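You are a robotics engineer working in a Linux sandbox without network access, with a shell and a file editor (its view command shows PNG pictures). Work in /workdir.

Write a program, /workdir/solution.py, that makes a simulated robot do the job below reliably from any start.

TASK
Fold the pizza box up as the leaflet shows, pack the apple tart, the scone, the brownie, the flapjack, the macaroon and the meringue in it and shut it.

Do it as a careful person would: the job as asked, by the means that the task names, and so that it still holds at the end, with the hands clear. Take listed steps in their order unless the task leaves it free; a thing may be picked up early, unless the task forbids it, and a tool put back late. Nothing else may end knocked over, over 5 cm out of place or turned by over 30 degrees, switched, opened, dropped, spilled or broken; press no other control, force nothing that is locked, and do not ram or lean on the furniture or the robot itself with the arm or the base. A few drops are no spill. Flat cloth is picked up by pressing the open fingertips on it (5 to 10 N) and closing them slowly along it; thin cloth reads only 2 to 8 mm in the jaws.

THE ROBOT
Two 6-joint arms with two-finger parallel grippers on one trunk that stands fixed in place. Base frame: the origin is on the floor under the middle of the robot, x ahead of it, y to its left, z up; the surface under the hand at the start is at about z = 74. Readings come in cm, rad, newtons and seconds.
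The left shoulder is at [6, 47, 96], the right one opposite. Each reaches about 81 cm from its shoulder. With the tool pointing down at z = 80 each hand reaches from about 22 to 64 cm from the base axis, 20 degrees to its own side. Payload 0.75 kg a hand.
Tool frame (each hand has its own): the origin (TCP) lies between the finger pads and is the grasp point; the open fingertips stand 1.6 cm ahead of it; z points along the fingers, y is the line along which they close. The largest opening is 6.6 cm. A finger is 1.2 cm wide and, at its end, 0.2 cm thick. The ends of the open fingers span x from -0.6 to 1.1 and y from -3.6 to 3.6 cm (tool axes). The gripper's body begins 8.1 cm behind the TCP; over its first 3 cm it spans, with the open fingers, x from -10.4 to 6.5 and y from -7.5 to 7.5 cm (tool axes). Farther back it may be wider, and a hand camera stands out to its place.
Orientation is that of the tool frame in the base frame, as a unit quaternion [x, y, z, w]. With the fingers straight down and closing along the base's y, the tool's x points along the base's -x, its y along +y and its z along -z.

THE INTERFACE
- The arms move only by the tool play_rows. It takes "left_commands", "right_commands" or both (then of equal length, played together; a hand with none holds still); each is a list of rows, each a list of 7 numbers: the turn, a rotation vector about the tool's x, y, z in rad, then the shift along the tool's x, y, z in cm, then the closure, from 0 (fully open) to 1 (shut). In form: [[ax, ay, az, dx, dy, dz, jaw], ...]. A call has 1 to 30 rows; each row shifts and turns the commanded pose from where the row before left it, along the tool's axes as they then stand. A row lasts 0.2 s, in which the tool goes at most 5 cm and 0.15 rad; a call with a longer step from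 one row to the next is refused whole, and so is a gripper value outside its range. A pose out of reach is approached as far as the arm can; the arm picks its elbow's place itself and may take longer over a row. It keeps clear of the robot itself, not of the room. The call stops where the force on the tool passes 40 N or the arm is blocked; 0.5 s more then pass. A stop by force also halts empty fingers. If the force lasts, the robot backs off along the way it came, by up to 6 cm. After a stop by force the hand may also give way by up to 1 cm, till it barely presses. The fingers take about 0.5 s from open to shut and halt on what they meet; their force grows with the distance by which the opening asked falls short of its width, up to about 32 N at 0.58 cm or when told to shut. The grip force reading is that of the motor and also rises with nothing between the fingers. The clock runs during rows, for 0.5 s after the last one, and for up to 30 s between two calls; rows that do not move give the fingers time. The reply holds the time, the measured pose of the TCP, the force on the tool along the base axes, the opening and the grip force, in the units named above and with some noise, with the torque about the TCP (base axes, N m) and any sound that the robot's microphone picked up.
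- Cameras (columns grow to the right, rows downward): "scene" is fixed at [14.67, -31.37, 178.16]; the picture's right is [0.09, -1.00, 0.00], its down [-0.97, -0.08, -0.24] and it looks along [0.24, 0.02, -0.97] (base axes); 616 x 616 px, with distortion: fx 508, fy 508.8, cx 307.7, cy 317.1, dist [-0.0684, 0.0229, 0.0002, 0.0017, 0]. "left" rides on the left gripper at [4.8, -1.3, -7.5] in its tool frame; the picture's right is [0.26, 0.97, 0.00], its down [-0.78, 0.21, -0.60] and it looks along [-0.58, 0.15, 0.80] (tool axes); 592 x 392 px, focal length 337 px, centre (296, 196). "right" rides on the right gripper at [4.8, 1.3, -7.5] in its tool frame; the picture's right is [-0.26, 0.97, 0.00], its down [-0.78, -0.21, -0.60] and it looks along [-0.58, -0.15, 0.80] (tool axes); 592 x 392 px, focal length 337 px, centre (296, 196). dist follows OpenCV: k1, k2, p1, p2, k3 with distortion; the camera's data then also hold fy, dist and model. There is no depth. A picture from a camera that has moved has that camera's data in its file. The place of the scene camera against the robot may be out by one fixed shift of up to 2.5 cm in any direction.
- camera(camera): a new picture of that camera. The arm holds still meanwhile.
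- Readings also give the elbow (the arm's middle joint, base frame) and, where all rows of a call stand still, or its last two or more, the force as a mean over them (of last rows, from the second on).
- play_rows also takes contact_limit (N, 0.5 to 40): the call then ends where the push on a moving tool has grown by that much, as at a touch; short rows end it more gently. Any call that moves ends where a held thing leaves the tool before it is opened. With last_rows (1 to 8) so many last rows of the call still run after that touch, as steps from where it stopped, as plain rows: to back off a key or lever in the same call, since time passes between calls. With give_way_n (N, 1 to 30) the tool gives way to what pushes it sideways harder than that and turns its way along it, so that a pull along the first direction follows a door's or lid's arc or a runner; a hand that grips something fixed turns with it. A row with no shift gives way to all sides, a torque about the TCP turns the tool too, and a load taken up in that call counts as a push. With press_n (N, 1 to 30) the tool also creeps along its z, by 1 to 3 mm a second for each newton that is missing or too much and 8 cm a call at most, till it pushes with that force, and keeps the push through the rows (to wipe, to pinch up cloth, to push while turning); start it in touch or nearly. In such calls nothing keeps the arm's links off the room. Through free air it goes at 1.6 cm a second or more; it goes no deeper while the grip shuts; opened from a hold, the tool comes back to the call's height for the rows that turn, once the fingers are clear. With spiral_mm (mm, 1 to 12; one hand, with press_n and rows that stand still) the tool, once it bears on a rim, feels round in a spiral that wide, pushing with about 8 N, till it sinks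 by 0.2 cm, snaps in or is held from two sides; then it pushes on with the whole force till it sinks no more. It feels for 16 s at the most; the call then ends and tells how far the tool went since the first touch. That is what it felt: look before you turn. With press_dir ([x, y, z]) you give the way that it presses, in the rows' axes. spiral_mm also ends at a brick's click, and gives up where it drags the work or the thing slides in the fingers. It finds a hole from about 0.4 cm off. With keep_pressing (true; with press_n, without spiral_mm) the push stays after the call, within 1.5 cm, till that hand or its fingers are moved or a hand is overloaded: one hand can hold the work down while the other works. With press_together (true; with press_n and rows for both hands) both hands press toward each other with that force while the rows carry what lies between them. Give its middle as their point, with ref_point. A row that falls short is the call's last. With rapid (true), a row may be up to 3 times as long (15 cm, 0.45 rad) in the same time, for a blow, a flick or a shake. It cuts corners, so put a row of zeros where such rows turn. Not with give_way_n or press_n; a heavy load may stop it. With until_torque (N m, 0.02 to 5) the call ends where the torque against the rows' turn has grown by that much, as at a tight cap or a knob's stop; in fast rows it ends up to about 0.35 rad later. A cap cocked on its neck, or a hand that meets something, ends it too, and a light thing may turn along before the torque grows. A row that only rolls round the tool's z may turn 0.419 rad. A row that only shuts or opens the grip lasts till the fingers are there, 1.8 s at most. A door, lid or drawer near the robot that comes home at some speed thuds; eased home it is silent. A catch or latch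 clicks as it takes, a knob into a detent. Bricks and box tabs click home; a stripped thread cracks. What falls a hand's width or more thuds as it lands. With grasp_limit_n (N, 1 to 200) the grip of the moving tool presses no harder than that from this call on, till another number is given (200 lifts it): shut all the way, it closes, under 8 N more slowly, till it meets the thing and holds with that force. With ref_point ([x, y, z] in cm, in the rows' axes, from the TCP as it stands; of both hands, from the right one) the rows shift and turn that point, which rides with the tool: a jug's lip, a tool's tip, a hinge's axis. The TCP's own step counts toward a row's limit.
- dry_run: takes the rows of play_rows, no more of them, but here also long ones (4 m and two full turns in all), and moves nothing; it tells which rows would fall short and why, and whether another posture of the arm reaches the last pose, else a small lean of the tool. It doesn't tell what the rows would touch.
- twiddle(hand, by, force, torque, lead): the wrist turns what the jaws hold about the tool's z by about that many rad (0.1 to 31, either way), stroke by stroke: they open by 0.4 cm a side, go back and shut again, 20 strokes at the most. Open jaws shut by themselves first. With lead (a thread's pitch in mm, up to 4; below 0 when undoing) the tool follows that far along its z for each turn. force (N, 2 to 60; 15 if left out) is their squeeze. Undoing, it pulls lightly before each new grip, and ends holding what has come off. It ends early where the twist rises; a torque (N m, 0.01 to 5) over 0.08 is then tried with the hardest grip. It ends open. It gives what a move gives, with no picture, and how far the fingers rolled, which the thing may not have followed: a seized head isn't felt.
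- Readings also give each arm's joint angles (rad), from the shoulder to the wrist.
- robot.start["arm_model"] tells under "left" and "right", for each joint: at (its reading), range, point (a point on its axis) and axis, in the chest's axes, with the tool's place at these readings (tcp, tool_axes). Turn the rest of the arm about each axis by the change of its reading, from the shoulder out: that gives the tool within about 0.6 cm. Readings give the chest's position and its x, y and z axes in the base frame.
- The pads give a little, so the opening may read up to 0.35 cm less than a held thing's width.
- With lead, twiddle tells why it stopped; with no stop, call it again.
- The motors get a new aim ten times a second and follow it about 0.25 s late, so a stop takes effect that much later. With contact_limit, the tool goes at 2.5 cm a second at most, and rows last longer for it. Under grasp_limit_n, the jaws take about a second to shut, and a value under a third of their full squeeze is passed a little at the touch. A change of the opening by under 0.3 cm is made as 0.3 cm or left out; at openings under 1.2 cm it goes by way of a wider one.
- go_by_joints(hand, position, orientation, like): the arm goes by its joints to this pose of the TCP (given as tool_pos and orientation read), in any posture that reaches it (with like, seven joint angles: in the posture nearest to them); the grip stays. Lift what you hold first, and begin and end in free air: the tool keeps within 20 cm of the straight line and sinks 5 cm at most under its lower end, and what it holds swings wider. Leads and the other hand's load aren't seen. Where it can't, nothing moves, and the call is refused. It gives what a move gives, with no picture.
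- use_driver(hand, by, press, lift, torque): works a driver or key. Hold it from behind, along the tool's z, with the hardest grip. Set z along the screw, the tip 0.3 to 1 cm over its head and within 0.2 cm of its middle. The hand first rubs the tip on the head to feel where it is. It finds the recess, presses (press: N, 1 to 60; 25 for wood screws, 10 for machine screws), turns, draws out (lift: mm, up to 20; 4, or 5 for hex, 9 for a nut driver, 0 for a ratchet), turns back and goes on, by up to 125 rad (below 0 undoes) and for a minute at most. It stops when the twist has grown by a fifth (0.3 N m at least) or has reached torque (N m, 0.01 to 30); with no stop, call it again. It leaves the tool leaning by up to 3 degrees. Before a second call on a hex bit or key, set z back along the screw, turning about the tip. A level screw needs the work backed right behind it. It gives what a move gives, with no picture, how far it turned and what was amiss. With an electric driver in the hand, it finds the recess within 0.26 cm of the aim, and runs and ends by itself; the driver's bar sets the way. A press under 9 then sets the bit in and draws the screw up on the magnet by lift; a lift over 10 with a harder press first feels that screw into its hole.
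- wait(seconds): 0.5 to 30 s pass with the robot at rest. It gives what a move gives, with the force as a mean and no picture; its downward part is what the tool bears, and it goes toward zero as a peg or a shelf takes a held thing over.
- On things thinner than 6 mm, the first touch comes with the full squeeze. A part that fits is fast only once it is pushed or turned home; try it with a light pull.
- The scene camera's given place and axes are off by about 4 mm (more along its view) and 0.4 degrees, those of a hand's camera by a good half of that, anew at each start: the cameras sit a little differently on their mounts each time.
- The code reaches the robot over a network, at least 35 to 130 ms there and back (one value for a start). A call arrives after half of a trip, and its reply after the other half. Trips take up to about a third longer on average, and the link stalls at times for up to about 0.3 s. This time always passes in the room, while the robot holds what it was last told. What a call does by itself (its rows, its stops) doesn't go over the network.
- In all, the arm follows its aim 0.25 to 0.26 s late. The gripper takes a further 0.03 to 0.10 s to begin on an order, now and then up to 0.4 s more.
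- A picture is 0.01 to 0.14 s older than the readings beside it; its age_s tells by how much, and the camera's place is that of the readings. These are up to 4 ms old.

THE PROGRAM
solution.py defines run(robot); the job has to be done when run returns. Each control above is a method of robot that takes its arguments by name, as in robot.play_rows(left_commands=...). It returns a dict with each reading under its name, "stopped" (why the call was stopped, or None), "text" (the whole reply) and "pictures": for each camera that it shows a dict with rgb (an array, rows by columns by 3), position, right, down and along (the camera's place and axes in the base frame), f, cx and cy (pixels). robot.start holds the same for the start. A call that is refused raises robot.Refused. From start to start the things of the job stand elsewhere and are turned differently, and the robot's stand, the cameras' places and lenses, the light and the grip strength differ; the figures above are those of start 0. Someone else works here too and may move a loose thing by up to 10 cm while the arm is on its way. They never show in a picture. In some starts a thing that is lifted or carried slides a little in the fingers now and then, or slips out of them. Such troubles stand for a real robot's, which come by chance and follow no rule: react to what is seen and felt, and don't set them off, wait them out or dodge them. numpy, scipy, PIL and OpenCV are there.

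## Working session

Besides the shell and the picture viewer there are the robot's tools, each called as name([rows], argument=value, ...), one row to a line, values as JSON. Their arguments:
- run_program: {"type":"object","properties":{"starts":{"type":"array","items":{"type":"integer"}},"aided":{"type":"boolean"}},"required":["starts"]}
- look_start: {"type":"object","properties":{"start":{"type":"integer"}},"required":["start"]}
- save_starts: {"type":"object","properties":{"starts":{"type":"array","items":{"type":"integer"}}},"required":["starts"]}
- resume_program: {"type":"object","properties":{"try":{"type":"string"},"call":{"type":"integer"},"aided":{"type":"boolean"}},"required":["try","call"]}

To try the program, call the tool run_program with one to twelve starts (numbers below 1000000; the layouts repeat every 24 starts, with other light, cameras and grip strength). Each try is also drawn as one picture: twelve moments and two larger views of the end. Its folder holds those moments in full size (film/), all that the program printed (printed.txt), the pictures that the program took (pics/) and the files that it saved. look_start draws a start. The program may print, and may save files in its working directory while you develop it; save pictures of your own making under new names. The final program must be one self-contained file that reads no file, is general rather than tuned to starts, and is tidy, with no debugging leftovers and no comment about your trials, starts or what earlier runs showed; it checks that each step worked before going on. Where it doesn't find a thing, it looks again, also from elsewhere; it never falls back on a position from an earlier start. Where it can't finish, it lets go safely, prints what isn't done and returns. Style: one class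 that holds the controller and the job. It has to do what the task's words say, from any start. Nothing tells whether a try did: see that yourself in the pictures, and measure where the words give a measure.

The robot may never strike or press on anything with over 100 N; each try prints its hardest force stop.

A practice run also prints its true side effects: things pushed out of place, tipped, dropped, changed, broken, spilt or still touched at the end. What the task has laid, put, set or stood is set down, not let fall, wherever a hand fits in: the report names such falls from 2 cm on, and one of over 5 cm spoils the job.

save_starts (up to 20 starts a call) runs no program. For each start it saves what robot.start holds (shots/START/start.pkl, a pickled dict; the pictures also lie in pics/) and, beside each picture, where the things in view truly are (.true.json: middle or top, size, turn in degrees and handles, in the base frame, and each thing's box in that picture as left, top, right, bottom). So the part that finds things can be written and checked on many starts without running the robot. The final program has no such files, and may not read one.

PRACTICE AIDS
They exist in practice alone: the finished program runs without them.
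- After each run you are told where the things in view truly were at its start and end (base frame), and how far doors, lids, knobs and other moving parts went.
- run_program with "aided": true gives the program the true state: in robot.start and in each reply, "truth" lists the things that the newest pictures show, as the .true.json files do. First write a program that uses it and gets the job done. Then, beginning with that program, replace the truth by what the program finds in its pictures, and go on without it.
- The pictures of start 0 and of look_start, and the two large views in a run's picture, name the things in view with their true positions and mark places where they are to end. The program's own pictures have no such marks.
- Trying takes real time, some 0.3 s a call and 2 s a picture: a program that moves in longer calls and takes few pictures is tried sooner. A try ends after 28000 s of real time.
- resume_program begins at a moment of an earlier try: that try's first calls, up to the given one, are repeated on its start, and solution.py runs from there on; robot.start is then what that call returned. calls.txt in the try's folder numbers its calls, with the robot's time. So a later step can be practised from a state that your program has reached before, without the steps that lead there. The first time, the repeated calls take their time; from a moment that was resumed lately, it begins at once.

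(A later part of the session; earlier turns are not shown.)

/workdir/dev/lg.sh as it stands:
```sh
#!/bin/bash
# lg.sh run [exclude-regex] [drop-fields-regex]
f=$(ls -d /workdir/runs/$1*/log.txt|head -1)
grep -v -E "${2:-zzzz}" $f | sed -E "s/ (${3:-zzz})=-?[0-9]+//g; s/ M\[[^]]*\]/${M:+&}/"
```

```bash
cd /workdir; M=1 dev/lg.sh 081_start16 "calibrate" "zzz" | awk '/mark cal/,/LOOK6/' | cut -c1-170 | head -100; M=1 dev/lg.sh 081_start2 "calibrate" "zzz" | awk '/mark cal/,/LOOK3/' | cut -c1-170
```

```text
== mark cal at call 28, t=49.1
31 LOOK1 q 0.92 err [0.03 0.09] 0.1 
-- prise right side 0.0 t=53
39 slid: op 6.60/0 F[-5 -1 4] M[0. 0. 0.] [-1.6 -0.1 1. ][5. -0. 0.2] box 52.4,-33.8,176.1 
40 level -5.7 b 0.41: op 6.60/0 F[-6 0 18] M[-0. 0.6 -0. ] [-1.6 0.1 0.7][4.9 0. 0.1] box 52.4,-33.8,176.1 
41 level -4.8 b 0.46: op 6.60/0 F[-7 1 20] M[-0. 0.7 -0.1] [-1.6 0.1 0.7][4.9 0. 0.1] box 52.4,-33.8,176.1 
42 level -4.6 b 0.46: op 6.60/0 F[-8 1 22] M[-0. 0.8 -0. ] [-1.6 0.1 0.6][4.9 0. 0.1] box 52.4,-33.8,176.1 
43 level -3.7 b 0.41: op 6.60/0 F[-7 2 21] M[-0. 0.7 -0.1] [-1.6 0. 0.5][4.9 -0.2 0.1] box 52.6,-33.9,176.5 
44 level -3.4 b 0.45: op 6.60/0 F[-9 0 23] M[-0. 0.8 -0.1] [-1.7 0. 0.5][4.9 -0.2 0.1] box 52.6,-33.9,176.5 
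45 level -2.4 b -0.01: op 6.60/0 F[-11 1 22] M[-0.1 0.2 -0.2] [-1.7 0. 0.4][4.9 -0.1 0.1] box 52.6,-33.9,176.4 
47 pinch b -0.40: op 5.97/17 F[-12 -1 29] M[-0.1 -0.5 -0.1] [-1.1 -0. 0.4][4.9 -0.1 0.1] box 52.9,-34.0,176.6 
48 rolled -0 held 26: op 5.97/18 F[-14 0 24] M[-0.2 -0.6 -0.1] [-1.1 -0.1 0.3][4.9 -0.1 0.2] box 53.0,-34.0,176.9 
49 rolled 1 held 29: op 5.94/17 F[-12 1 26] M[-0.2 -0.8 -0. ] [-1.1 -0. 0.4][4.8 -0.1 0.3] box 53.0,-34.0,176.9 Rs=3
50 rolled 3 held 30: op 5.94/17 F[-12 1 27] M[-0.2 -0.8 -0.1] [-1.1 -0. 0.4][4.9 -0.1 0.5] box 53.0,-34.0,176.9 Rs=5
51 rolled 5 held 33: op 5.94/16 F[-12 1 27] M[-0.2 -0.8 -0.1] [-1.1 -0. 0.4][4.8 -0.1 0.8] box 53.0,-34.0,176.9 Rs=8
52 rolled 7 held 35: op 5.91/16 F[-13 0 29] M[-0.2 -0.8 -0. ] [-1.1 -0. 0.4][4.8 -0.1 1. ] box 53.0,-34.0,176.9 Rs=10
53 rolled 10 held 38: op 5.91/15 F[-11 0 27] M[-0.2 -0.9 0. ] [-1.1 -0. 0.4][4.7 -0.1 1.3] box 53.0,-34.0,176.9 Rs=13
54 rolled 13 held 57: op 4.98/0 F[-4 3 22] M[-0.1 -0.6 0. ] [-1.1 -0. 0.4][3.8 -0.1 1.4] box 53.0,-34.0,176.9 
57 off: op 6.57/0 F[3 1 -2] M[0. -0.1 -0. ] [-0.2 0.4 3.2][6.3 0.2 4. ] box 53.0,-34.0,176.9 
60 LOOK2 q 0.92 err [-0.03  0.11] 0.1 Rs=-1/0
-- prise right side 0 t=90
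66 slid: op 6.60/0 F[-7 -1 8] M[0. 0.3 0. ] [-1.5 -0.1 1. ][5. -0.1 0.3] box 53.0,-34.0,176.9 
67 level -5.0 b 0.42: op 6.60/0 F[-4 1 17] M[0. 0.6 -0.1] [-1.6 0. 0.8][5. -0.1 0.2] box 53.0,-34.0,176.9 
68 level -4.2 b 0.38: op 6.60/1 F[-7 1 19] M[-0. 0.6 -0.1] [-1.6 0.1 0.7][5. -0.1 0.2] box 53.0,-34.0,176.9 
69 level -3.4 b 0.46: op 6.60/1 F[-9 0 22] M[-0. 0.8 -0. ] [-1.6 0.1 0.6][5. -0.1 0.2] box 53.0,-34.0,176.9 
70 level -2.5 b 0.32: op 6.60/0 F[-10 0 22] M[0. 0.6 -0.2] [-1.6 0.1 0.5][5. -0.1 0.2] box 53.0,-34.0,176.9 
71 level -3.0 b 0.51: op 6.57/0 F[-4 0 19] M[-0. 0.7 -0. ] [-1.6 -0. 0.6][4.9 -0.5 0.2] box 53.7,-34.4,179.3 
72 level -2.5 b 0.34: op 6.57/0 F[-4 0 18] M[-0. 0.5 -0. ] [-1.6 -0.3 0.5][4.9 -1.1 0.2] box 54.2,-34.8,180.8 
73 level -2.5 b 0.33: op 6.60/1 F[-6 0 18] M[-0. 0.5 0. ] [-1.7 -0.3 0.5][4.9 -1.1 0.2] box 54.4,-34.8,181.3 
74 level -2.4 b -0.59: op 6.57/0 F[-9 1 20] M[-0.2 -0.6 -0.1] [-1.6 -0.3 0.5][4.9 -1. 0.2] box 54.5,-34.8,181.6 
76 pinch b -0.31: op 6.01/18 F[-10 0 26] M[-0.2 -0.3 0.2] [-1.2 -0.4 0.5][4.8 -0.9 0.2] box 54.8,-34.9,181.3 
77 rolled -0 held 47: op 5.97/16 F[-12 0 26] M[-0.2 -0.7 0.3] [-1.1 -0.4 0.5][4.8 -0.8 0.3] box 54.8,-34.9,181.4 
78 rolled 1 held 48: op 5.97/16 F[-12 1 27] M[-0.1 -0.8 0.1] [-1.1 -0.4 0.5][4.8 -0.8 0.5] box 54.8,-34.9,181.4 Rs=2
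79 rolled 3 held 51: op 5.94/16 F[-12 1 28] M[-0.1 -0.8 0.1] [-1.1 -0.4 0.5][4.8 -0.8 0.6] box 54.8,-34.9,181.4 Rs=4
80 rolled 5 held 53: op 5.94/17 F[-9 1 25] M[-0.2 -0.8 0.2] [-1.2 -0.4 0.5][4.8 -0.8 0.9] box 54.8,-34.9,181.4 Rs=6
81 rolled 7 held 66: op 5.08/0 F[-7 2 25] M[-0.2 -0.5 0.1] [-1.1 -0.4 0.5][3.9 -0.8 1. ] box 54.8,-34.9,181.4 
84 off: op 6.60/0 F[4 1 -2] M[0. -0.1 -0. ] [-0.1 0. 3.2][6.4 -0.7 4.1] box 54.8,-34.9,181.4 
87 LOOK3 q 0.92 err [0.   0.07] -0.1 Rs=-1/0
-- prise right side 0 t=125
94 slid: op 6.60/1 F[-6 -1 6] M[0.1 0.2 -0. ] [-1.6 0.1 1.1][5. 0.1 0.4] box 54.9,-34.9,181.1 
95 level -5.0 b 0.47: op 6.60/0 F[-6 -1 20] M[-0.1 0.7 -0. ] [-1.6 0.3 0.9][4.9 0.1 0.4] box 54.9,-34.9,181.1 
96 level -4.8 b 0.46: op 6.57/0 F[-3 0 18] M[-0. 0.6 -0. ] [-1.6 -0.1 0.9][4.9 -0.6 0.3] box 55.4,-35.3,183.4 
97 level -4.6 b 0.43: op 6.60/0 F[-4 0 18] M[-0. 0.6 -0.1] [-1.6 0. 0.9][4.9 -0.6 0.3] box 55.7,-35.4,183.9 
98 level -4.4 b 0.42: op 6.60/0 F[-4 0 19] M[-0. 0.6 -0.1] [-1.6 0.3 0.8][4.9 -0.4 0.3] box 56.2,-35.4,184.0 
99 level -4.2 b 0.43: op 6.60/0 F[-4 0 18] M[-0. 0.6 -0. ] [-1.6 0.5 0.8][4.9 -0.2 0.3] box 56.5,-35.4,184.0 
100 level -3.9 b 0.41: op 6.60/0 F[-4 0 18] M[-0. 0.5 -0. ] [-1.6 0.7 0.8][4.9 -0. 0.4] box 56.8,-35.4,184.2 
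101 level -3.7 b 0.40: op 6.60/0 F[-3 0 17] M[-0. 0.5 -0. ] [-1.6 1. 0.7][4.9 0.1 0.3] box 57.2,-35.4,184.0 
102 level -3.3 b 0.42: op 6.60/1 F[-3 0 18] M[-0. 0.5 -0. ] [-1.7 1.1 0.7][4.9 0.2 0.4] box 57.5,-35.4,184.2 
103 level -3.4 b 0.37: op 6.60/0 F[-4 0 17] M[-0. 0.5 -0. ] [-1.7 1.4 0.7][4.9 0.5 0.3] box 57.9,-35.4,184.2 
104 level -3.2 b 0.40: op 6.60/1 F[-4 0 19] M[0. 0.6 -0.1] [-1.6 1.7 0.7][4.9 0.7 0.3] box 58.3,-35.4,184.2 
105 level -3.1 b 0.42: op 6.60/0 F[-4 0 18] M[0. 0.6 -0. ] [-1.6 1.8 0.7][4.9 0.8 0.3] box 58.6,-35.3,184.2 
106 level -2.5 b 0.34: op 6.60/0 F[-4 0 18] M[-0. 0.5 -0.1] [-1.6 2. 0.6][4.9 0.9 0.3] box 58.9,-35.3,184.2 
107 level -2.5 b 0.27: op 6.60/0 F[-6 0 19] M[-0. 0.4 0. ] [-1.7 2. 0.6][4.8 1. 0.3] box 59.1,-35.3,184.5 
108 level -2.2 b -0.51: op 6.57/0 F[-11 0 20] M[-0.1 -0.5 -0.1] [-1.7 2. 0.6][4.8 1.1 0.3] box 59.1,-35.3,184.2 
110 pinch b -0.09: op 6.30/17 F[-13 -1 29] M[-0. 0. 0.2] [-1.4 2. 0.6][4.8 1.3 0.3] box 59.2,-35.3,184.2 
111 rolled -0 held 83: op 6.27/16 F[-12 0 26] M[-0.1 -0.4 0.1] [-1.4 2. 0.6][4.8 1.3 0.4] box 59.2,-35.3,184.2 
112 rolled 1 held 124: op 5.61/0 F[-6 1 24] M[-0. -0.4 0. ] [-1.4 2. 0.6][4.2 1.3 0.6] box 59.2,-35.3,184.2 
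115 off: op 6.60/0 F[3 -1 -3] M[0. -0.1 -0. ] [-0.8 2.1 4.1][5.7 1.2 4.2] box 59.2,-35.3,184.2 
118 LOOK4 q 0.92 err [0.05 0.07] -0.1 Rs=-0/0
-- prise right side 0 t=164
123 slid: op 6.60/0 F[-7 -2 7] M[-0.1 0.3 0.1] [-1.6 -0. 1.1][4.9 -0.1 0.4] box 59.3,-35.3,184.3 
124 level -4.9 b 0.46: op 6.60/0 F[-7 0 21] M[-0.1 0.7 -0. ] [-1.7 0.1 0.9][4.9 -0.1 0.3] box 59.3,-35.3,184.3 
125 level -4.6 b 0.45: op 6.60/1 F[-3 0 18] M[-0.1 0.6 0. ] [-1.7 0.4 0.9][4.9 0.1 0.4] box 59.7,-35.3,184.3 
126 level -4.3 b 0.43: op 6.60/0 F[-3 0 18] M[-0.1 0.6 -0.1] [-1.7 0.4 0.8][4.9 0.2 0.3] box 60.0,-35.3,184.5 
127 level -4.3 b 0.39: op 6.60/0 F[-4 0 18] M[-0. 0.5 -0. ] [-1.7 0.6 0.8][4.9 0.3 0.3] box 60.4,-35.3,184.5 
128 level -4.0 b 0.40: op 6.60/0 F[-3 0 19] M[-0.1 0.6 -0.1] [-1.6 0.7 0.8][4.9 0.4 0.3] box 60.8,-35.3,184.6 
129 level -3.5 b 0.37: op 6.60/0 F[-3 0 18] M[-0.1 0.5 -0.1] [-1.7 1. 0.8][4.9 0.5 0.4] box 61.1,-35.4,184.8 
130 level -3.3 b 0.39: op 6.60/0 F[-4 0 18] M[-0.1 0.5 -0. ] [-1.6 1.1 0.7][4.9 0.6 0.3] box 61.5,-35.3,184.8 
131 level -3.3 b 0.42: op 6.60/0 F[-4 0 19] M[-0.1 0.6 -0.1] [-1.7 1.1 0.7][4.9 0.6 0.3] box 61.8,-35.4,185.1 
132 level -2.7 b 0.47: op 6.60/0 F[-4 0 18] M[-0.1 0.6 -0. ] [-1.7 1.2 0.7][4.9 0.7 0.3] box 62.0,-35.4,184.9 
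133 level -2.8 b 0.40: op 6.60/0 F[-4 0 19] M[-0. 0.6 0. ] [-1.7 1.4 0.7][4.9 0.8 0.3] box 62.3,-35.4,185.0 
134 level -2.6 b 0.37: op 6.60/0 F[-5 0 19] M[-0.1 0.5 0. ] [-1.7 1.4 0.6][4.9 0.8 0.3] box 62.6,-35.4,185.2 
135 level -2.2 b -0.23: op 6.57/0 F[-10 0 21] M[-0. -0.2 -0.1] [-1.7 1.4 0.6][4.9 0.9 0.3] box 62.6,-35.4,185.4 
137 pinch b -0.54: op 6.20/16 F[-13 -1 25] M[-0.1 -0.6 -0.2] [-1.4 1.4 0.6][4.8 0.9 0.3] box 62.8,-35.4,185.4 
138 rolled -0 held 72: op 6.20/16 F[-11 0 26] M[-0.1 -0.7 -0.2] [-1.4 1.4 0.6][4.8 1. 0.5] box 62.8,-35.4,185.4 Rs=2
139 rolled 1 held 73: op 6.20/15 F[-12 -1 28] M[-0.1 -0.8 -0.2] [-1.4 1.4 0.6][4.8 1. 0.6] box 62.9,-35.4,185.2 Rs=3
140 rolled 3 held 74: op 6.20/15 F[-11 -1 27] M[-0.1 -0.8 -0.2] [-1.4 1.4 0.6][4.8 1. 0.8] box 62.9,-35.4,185.2 Rs=5
141 rolled 5 held 77: op 6.17/17 F[-12 -1 28] M[-0. -0.9 -0.2] [-1.4 1.4 0.6][4.7 1. 1. ] box 62.9,-35.4,185.2 Rs=7
142 rolled 7 held 87: op 5.35/0 F[-3 0 24] M[-0. -0.6 0. ] [-1.4 1.4 0.6][3.9 1. 1.1] box 62.8,-35.4,185.3 
145 off: op 6.57/0 F[4 0 -2] M[0. -0.1 -0. ] [-0.3 1.4 2.7][6.2 0.9 3.6] box 62.7,-35.4,185.6 
148 LOOK5 q 0.92 err [0.05 0.08] -0.3 Rs=0/0
-- prise right side 0.2 t=204
153 slid: op 6.60/1 F[-11 -3 14] M[-0.2 0.7 0.1] [-1.3 -0.1 0.9][5.2 -0.2 0.2] box 62.7,-35.4,185.6 
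154 level -4.8 b 0.45: op 6.60/1 F[-8 -1 21] M[-0.2 0.7 0. ] [-1.4 -0.1 0.8][5.2 -0.2 0.2] box 62.7,-35.4,185.6 
155 level -3.9 b 0.42: op 6.60/1 F[-8 0 22] M[-0.1 0.7 -0.1] [-1.4 -0. 0.7][5.2 -0.2 0.2] box 62.7,-35.4,185.6 
156 level -2.9 b 0.43: op 6.60/1 F[-9 -1 22] M[-0.2 0.8 -0.1] [-1.4 -0. 0.6][5.2 -0.2 0.2] box 62.7,-35.4,185.6 
157 level -2.4 b -0.05: op 6.60/2 F[-12 0 23] M[-0.1 0.1 -0.2] [-1.4 -0. 0.5][5.2 -0.2 0.2] box 62.7,-35.4,185.6 
159 pinch b -0.30: op 6.04/16 F[-12 -1 26] M[-0.1 -0.3 -0.1] [-1.2 -0.1 0.5][4.8 -0.2 0.2] box 62.7,-35.4,185.6 
160 rolled -0 held -1: op 6.01/16 F[-13 -1 25] M[-0. -0.7 -0.3] [-1.2 -0.1 0.5][4.8 -0.2 0.4] box 62.7,-35.4,185.6 Rs=2
161 rolled 1 held 0: op 6.01/15 F[-12 -1 28] M[-0. -0.8 -0.3] [-1.2 -0.1 0.5][4.8 -0.1 0.5] box 62.7,-35.4,185.6 Rs=3
162 rolled 3 held 2: op 6.01/15 F[-12 -1 28] M[-0.1 -0.8 -0.2] [-1.2 -0.1 0.5][4.8 -0.2 0.7] box 62.7,-35.3,185.9 Rs=6
163 rolled 5 held 4: op 6.01/17 F[-10 -1 27] M[-0.1 -0.8 -0.2] [-1.2 -0.1 0.5][4.8 -0.2 0.9] box 62.7,-35.3,185.9 Rs=8
164 rolled 7 held 6: op 5.97/17 F[-11 -1 28] M[-0. -0.9 -0.3] [-1.2 -0.1 0.5][4.8 -0.2 1.1] box 62.7,-35.3,185.9 Rs=11
165 rolled 10 held 9: op 5.94/16 F[-12 -1 28] M[-0. -0.9 -0.2] [-1.2 -0.1 0.5][4.7 -0.2 1.4] box 62.7,-35.3,185.9 Rs=14
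166 rolled 13 held 12: op 5.91/17 F[-11 -1 28] M[-0.1 -0.8 -0.2] [-1.2 -0.1 0.5][4.5 -0.2 1.8] box 62.7,-35.3,185.9 Rs=18
167 rolled 17 held 16: op 5.78/14 F[-11 -1 28] M[-0. -0.7 -0.2] [-1.1 -0.1 0.5][4.4 -0.1 2.1] box 62.7,-35.3,185.9 Rs=23
168 rolled 22 held 21: op 5.38/11 F[-8 -2 26] M[-0. -0.5 0. ] [-0.8 -0.2 0.5][4.2 -0.2 2.5] box 62.8,-35.3,186.1 Rs=27
169 rolled 28 held 27: op 5.08/9 F[-7 -1 25] M[-0. -0.4 0. ] [-0.5 -0.1 0.5][4.1 -0.1 2.8] box 62.8,-35.3,185.9 Rs=32
170 rolled 33 held 33: op 4.88/6 F[-8 0 23] M[-0. -0.4 0. ] [-0.3 -0.1 0.5][3.8 -0.1 3.2] box 62.8,-35.3,185.9 Rs=37
173 off: op 6.57/0 F[5 0 -3] M[0. -0.1 -0. ] [0.6 -0.1 3.1][7.1 -0.2 4.1] box 62.7,-35.3,186.2 Rs=14
== mark cal at call 30, t=59.4
33 LOOK1 q 0.74 err [-0.07  0.06] -0.0 
-- prise right side 0.0 t=64
39 slid: op 6.60/0 F[-11 -1 13] M[-0.1 0.5 -0.1] [-1.3 -0.3 1.1][5.3 -0.1 0.3] box 45.0,-35.9,187.9 
40 level -4.9 b 0.43: op 6.60/0 F[-6 -1 18] M[-0.1 0.6 0. ] [-1.4 -0.3 0.9][5.2 -0.1 0.3] box 45.0,-35.9,187.9 
41 level -4.1 b 0.46: op 6.60/0 F[-8 -1 22] M[-0.1 0.8 0. ] [-1.4 -0.3 0.8][5.2 -0.1 0.3] box 45.0,-35.9,187.9 
42 level -3.3 b 0.47: op 6.60/1 F[-10 -2 21] M[-0.1 0.8 -0. ] [-1.4 -0.3 0.7][5.2 -0.1 0.3] box 45.0,-35.9,187.9 
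43 level -2.6 b 0.44: op 6.60/0 F[-10 -1 25] M[-0.1 0.9 0. ] [-1.4 -0.3 0.6][5.2 -0.1 0.3] box 45.0,-35.9,187.9 
44 level -2.2 b -0.07: op 6.60/0 F[-11 -3 24] M[0. 0.1 0.2] [-1.4 -0.3 0.6][5.2 -0.1 0.3] box 45.0,-35.9,187.9 
  [46] STOP row 3: the force on the tool passed its limit at 40 N (the readings ar
46 pinch b -0.15: op 6.05/1 F[-14 -3 28] M[0. -0. 0.] [-0.9 -0.3 0.6][5.1 -0.2 0.4] box 45.4,-35.9,187.5 
49 off: op 6.60/0 F[2 1 -2] M[0.1 -0.1 0.1] [-0.5 -0.2 5.1][6. -0.1 4.8] box 45.4,-35.9,187.5 
52 LOOK2 q 0.77 err [-0.09  0.  ] 0.1 Rs=-0/0
-- prise right side 0 t=87
56 slid: op 6.60/0 F[-2 -1 1] M[0.1 -0. 0. ] [-1.4 0. 1.1][5.1 0.1 0.4] box 45.6,-35.9,187.3 
57 level -5.3 b 0.44: op 6.60/0 F[-6 -1 17] M[-0. 0.6 -0. ] [-1.5 -0.1 0.9][5.1 0.1 0.3] box 45.6,-35.9,187.4 
58 level -4.6 b 0.47: op 6.60/0 F[-8 -1 22] M[-0.1 0.8 0. ] [-1.5 -0.1 0.8][5.1 0.1 0.3] box 45.6,-35.9,187.4 
59 level -4.4 b 0.38: op 6.60/0 F[-2 -1 16] M[-0. 0.4 0. ] [-1.5 0.2 0.8][5.1 0.4 0.3] box 46.2,-35.8,186.3 
60 level -4.4 b 0.43: op 6.60/0 F[-2 -1 14] M[-0. 0.4 0. ] [-1.5 0.2 0.8][5.1 0.5 0.3] box 46.6,-35.8,185.9 
61 level -4.3 b 0.40: op 6.60/0 F[-2 -1 15] M[-0. 0.4 0.1] [-1.5 0.2 0.8][5.1 0.6 0.3] box 47.1,-35.7,185.3 
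62 level -4.4 b 0.45: op 6.58/0 F[-2 -1 17] M[-0.1 0.5 0. ] [-1.4 0.4 0.8][5.1 0.8 0.3] box 47.7,-35.6,184.5 
63 level -3.9 b 0.38: op 6.60/0 F[-2 -1 14] M[-0. 0.4 0.1] [-1.4 0.5 0.8][5.1 1. 0.3] box 48.1,-35.6,183.9 
64 level -3.9 b 0.39: op 6.60/0 F[-2 -1 14] M[-0. 0.4 0. ] [-1.4 0.5 0.8][5.1 1.1 0.3] box 48.5,-35.5,183.3 
65 level -3.9 b 0.37: op 6.60/0 F[-2 -1 14] M[-0. 0.4 0. ] [-1.4 0.7 0.7][5.1 1.4 0.3] box 48.9,-35.5,182.6 
66 level -3.6 b 0.39: op 6.60/0 F[-2 -1 17] M[-0.1 0.5 0. ] [-1.4 0.7 0.7][5.2 1.4 0.3] box 49.4,-35.4,182.1 
67 level -3.2 b 0.38: op 6.60/0 F[-2 -1 16] M[-0.1 0.4 0. ] [-1.4 0.8 0.7][5.1 1.6 0.3] box 49.9,-35.4,181.6 
68 level -3.0 b 0.31: op 6.60/0 F[-2 -1 13] M[-0. 0.3 0.1] [-1.4 0.9 0.6][5.2 1.7 0.3] box 50.3,-35.4,181.1 
69 level -2.8 b 0.43: op 6.60/0 F[-2 0 15] M[-0.1 0.4 0.1] [-1.3 1.1 0.6][5.2 2. 0.3] box 50.8,-35.3,180.3 
70 level -3.0 b 0.42: op 6.60/0 F[-2 -1 18] M[-0.1 0.5 0.1] [-1.3 1.1 0.6][5.2 2.1 0.3] box 51.4,-35.3,179.7 
73 pinch b 0.38: op 4.18/0 F[-4 0 17] M[-0.1 0.3 -0.1] [1. 1.6 0.5][5.2 2.2 0.3] box 53.7,-35.1,178.8 
76 off: op 6.60/0 F[3 1 -3] M[0.1 -0.1 0. ] [1.1 1.8 3.8][7.6 2.8 3.5] box 53.8,-35.1,178.8 
79 LOOK3 q 0.11 err [-8.54 -0.97] 7.2 Rs=96/0
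```

```bash
cd /workdir; M=1 dev/lg.sh 080_start16 "calibrate" "zzz" | awk '/mark cal/,/LOOK16/' | cut -c1-170 | head -50; grep -h -E "errors|gauge" runs/08[01]*/log.txt
```

```text
== mark cal at call 69, t=116.6
72 LOOK14 q 0.92 err [-0.01 -0.  ] -0.2 
-- prise right side 0.0 t=122
76 slid: op 6.60/0 F[-14 -3 16] M[-0.1 0.7 -0. ] [-0.8 0.1 0.9][5.7 0.1 0.2] box 52.2,-33.7,176.1 
77 level -4.5 b 0.58: op 6.60/0 F[-9 0 23] M[-0.1 1. 0. ] [-0.9 0.1 0.7][5.7 0.1 0.2] box 52.2,-33.7,176.1 
78 level -4.1 b 0.42: op 6.60/0 F[-8 1 23] M[-0. 0.8 -0. ] [-0.9 0.1 0.6][5.7 0.1 0.2] box 52.2,-33.7,176.1 
79 level -3.3 b 0.43: op 6.60/0 F[-10 0 23] M[-0. 0.8 -0.1] [-0.9 0.1 0.5][5.7 0.1 0.2] box 52.2,-33.7,176.1 
80 level -2.5 b 0.41: op 6.60/0 F[-8 1 22] M[-0. 0.7 -0.2] [-0.9 0.2 0.4][5.7 0.1 0.1] box 52.2,-33.7,176.1 
81 level -2.3 b -0.60: op 6.44/0 F[-13 -1 23] M[-0.2 -0.7 -0.2] [-0.9 0.2 0.4][5.5 0.1 0.2] box 52.2,-33.7,176.1 
83 pinch b -0.62: op 5.78/16 F[-13 0 26] M[-0.2 -0.7 -0.1] [-0.9 0.2 0.4][4.9 0.2 0.2] box 52.2,-33.7,176.1 
84 rolled -0 held -1: op 5.74/16 F[-10 1 24] M[-0.2 -0.7 -0. ] [-0.9 0.1 0.4][4.9 0.2 0.3] box 52.2,-33.7,176.3 Rs=2
85 rolled 1 held -0: op 5.74/16 F[-10 2 25] M[-0.1 -0.8 -0.1] [-0.9 0.1 0.4][4.9 0.2 0.4] box 52.2,-33.7,176.3 Rs=3
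86 rolled 3 held 2: op 5.74/15 F[-10 1 26] M[-0.2 -0.8 -0.1] [-0.8 0.1 0.4][4.9 0.1 0.6] box 52.2,-33.7,176.6 Rs=5
87 rolled 5 held 4: op 5.74/17 F[-11 1 27] M[-0.2 -0.8 -0. ] [-0.9 0.1 0.4][4.8 0.1 0.8] box 52.2,-33.7,176.6 Rs=7
88 rolled 7 held 6: op 5.71/17 F[-12 1 27] M[-0.2 -0.8 -0. ] [-0.9 0.1 0.4][4.8 0.1 1. ] box 52.2,-33.7,176.6 Rs=10
89 rolled 10 held 9: op 5.68/17 F[-12 1 27] M[-0.2 -0.8 -0. ] [-0.9 0.1 0.4][4.7 0.1 1.3] box 52.2,-33.7,176.6 Rs=14
90 rolled 13 held 12: op 5.68/16 F[-12 1 30] M[-0.2 -0.8 0. ] [-0.9 0.1 0.5][4.6 0.1 1.7] box 52.2,-33.7,176.6 Rs=18
91 rolled 17 held 16: op 5.64/15 F[-10 1 27] M[-0.2 -0.8 0. ] [-0.9 0.1 0.5][4.5 0.1 2. ] box 52.2,-33.7,176.6 Rs=22
92 rolled 22 held 21: op 5.58/13 F[-9 1 25] M[-0.2 -0.7 0.1] [-0.9 0.2 0.5][4.4 0.2 2.4] box 52.3,-33.7,176.6 Rs=27
93 rolled 27 held 26: op 5.51/9 F[-9 1 24] M[-0.1 -0.6 0.1] [-0.9 0.2 0.5][4.1 0.2 2.9] box 52.3,-33.7,176.6 Rs=33
94 rolled 33 held 32: op 5.41/7 F[-8 1 22] M[-0.1 -0.4 0. ] [-0.9 0.2 0.5][3.7 0.2 3.4] box 52.3,-33.7,176.6 Rs=40
95 rolled 39 held 39: op 5.28/6 F[-9 1 22] M[-0.1 -0.3 0.1] [-0.8 0.2 0.5][3.3 0.2 3.8] box 52.3,-33.7,176.6 Rs=47
96 rolled 45 held 44: op 5.18/4 F[-8 1 19] M[-0. -0.3 0. ] [-0.8 0.2 0.5][2.9 0.2 4.1] box 52.3,-33.7,176.6 Rs=53
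97 rolled 48 held 47: op 5.05/4 F[-8 1 17] M[-0.1 -0.1 -0. ] [-0.7 0.2 0.6][2.7 0.2 4.3] box 52.3,-33.7,176.6 Rs=55
100 off: op 6.60/0 F[3 1 -2] M[0. -0.1 -0.1] [0.3 0.4 3.5][6.8 0.4 4.4] box 52.4,-33.7,176.5 Rs=26
103 LOOK15 q 0.92 err [0.07 0.08] -0.0 Rs=24/26
-- prise right side 24.2 t=165
107 slid: op 6.60/0 F[-9 -1 9] M[-0. 0.4 -0. ] [-1.8 -0.1 0.9][4.8 -0.1 0.2] box 52.4,-33.7,176.6 Rs=26
108 level -5.5 b 0.31: op 6.60/0 F[-4 0 13] M[-0. 0.4 -0. ] [-1.8 0. 0.8][4.7 -0. 0.2] box 52.4,-33.7,176.6 Rs=26
109 level -4.1 b 0.41: op 6.60/0 F[-6 1 15] M[-0. 0.5 -0.1] [-1.9 0. 0.6][4.7 -0.1 0.2] box 52.4,-33.7,176.6 Rs=26
110 level -2.7 b 0.38: op 6.60/0 F[-6 1 15] M[-0. 0.5 -0. ] [-1.9 0. 0.5][4.7 -0.1 0.2] box 52.4,-33.7,176.6 Rs=26
111 level -1.9 b -0.65: op 6.47/0 F[-10 0 17] M[-0.2 -0.6 -0.1] [-1.9 0. 0.4][4.6 -0. 0.2] box 52.4,-33.7,176.6 Rs=26
113 pinch b -0.56: op 6.11/6 F[-8 0 19] M[-0.1 -0.5 -0. ] [-1.9 0. 0.5][4.2 0. 0.2] box 52.4,-33.7,176.6 Rs=27
114 rolled 4 held 30: op 5.97/6 F[-6 2 16] M[-0.1 -0.5 -0. ] [-1.9 -0. 0.4][4.1 -0. 0.8] box 52.5,-33.7,176.7 Rs=34
115 rolled 10 held 40: op 5.78/7 F[-7 0 19] M[-0.1 -0.5 0. ] [-1.9 0. 0.5][3.8 0. 1.4] box 52.5,-33.7,176.7 Rs=43
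116 rolled 16 held 48: op 5.61/7 F[-5 1 15] M[-0.1 -0.5 0. ] [-1.9 -0. 0.5][3.5 0. 1.9] box 52.5,-33.7,176.7 Rs=51
117 rolled 22 held 55: op 5.35/5 F[-6 0 14] M[-0. -0.4 0. ] [-1.8 -0. 0.5][3.2 0. 2.4] box 52.5,-33.7,176.7 Rs=60
118 rolled 28 held 64: op 4.88/5 F[-5 1 14] M[0. -0.1 0. ] [-1.6 0. 0.5][2.8 0. 2.7] box 52.5,-33.7,176.7 Rs=67
119 rolled 34 held 71: op 4.65/5 F[-5 1 15] M[-0.1 -0.2 0. ] [-1.6 0. 0.5][2.4 0. 3.1] box 52.5,-33.7,176.7 Rs=75
120 rolled 40 held 79: op 4.42/4 F[-6 1 15] M[-0.1 -0.2 0. ] [-1.5 0. 0.5][1.9 0. 3.3] box 52.5,-33.7,176.7 Rs=82
121 rolled 46 held 87: op 4.06/3 F[-6 1 14] M[-0. -0.2 0. ] [-1.4 0. 0.6][1.5 0. 3.4] box 52.5,-33.7,176.7 Rs=90
  [122] STOP row 3: the held thing left the tool; the commanded pose is now the mea
122 rolled 48 held 99: op 3.20/1 F[-5 1 12] M[0.1 -0.1 0. ] [-1. 0.1 0.6][1.2 0.1 3. ] box 52.6,-33.7,176.7 Rs=100
125 off: op 6.60/0 F[0 0 -3] M[0.1 -0.1 -0. ] [-0.6 0. 6. ][6. -0. 6.7] box 52.6,-33.7,176.6 Rs=52
128 LOOK16 q 0.90 err [-0.02 -0.08] -0.0 Rs=52/52
gauge [0.32 0.57 0.  ] 0.47
errors [-0.   0.2  0.1  0.5 -0.4  0.9  0.   0.   0.1  0.2 -0.7  1.   0.2 -0.8  0.  -0.5  0.1]
gauge [-0.02 -0.31  0.  ] -0.35
errors [-0.   0.1 -0.2 -0.3  0.2 -0.1  0.  -0.   0.9  0.  -0.1  0.3  1.2 -1.8  0.2 -0.2 -0.1]
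gauge [-0.43  0.54  0.  ] 0.64
errors [-0.   0.  -0.   0.6  0.3  1.2 -0.  -0.   0.5  0.4  0.4  0.1  0.6 -0.2 -0.5 -1.3  0. ]
gauge [0.34 0.56 0.  ] 0.55
errors [ 0.   0.2 -0.   0.5 -0.4  0.9 -0.  -0.  -0.2  0.3 -0.9  1.   0.1 -1.   0.2 -0.5  0.1]
gauge [ 0.03 -0.33  0.  ] -0.32
errors [ 0.   0.5 -0.4 -0.3  0.2 -0.1 -0.  -0.   1.1  0.  -0.3  0.3  1.  -2.2  0.1 -0.3 -0.1]
```

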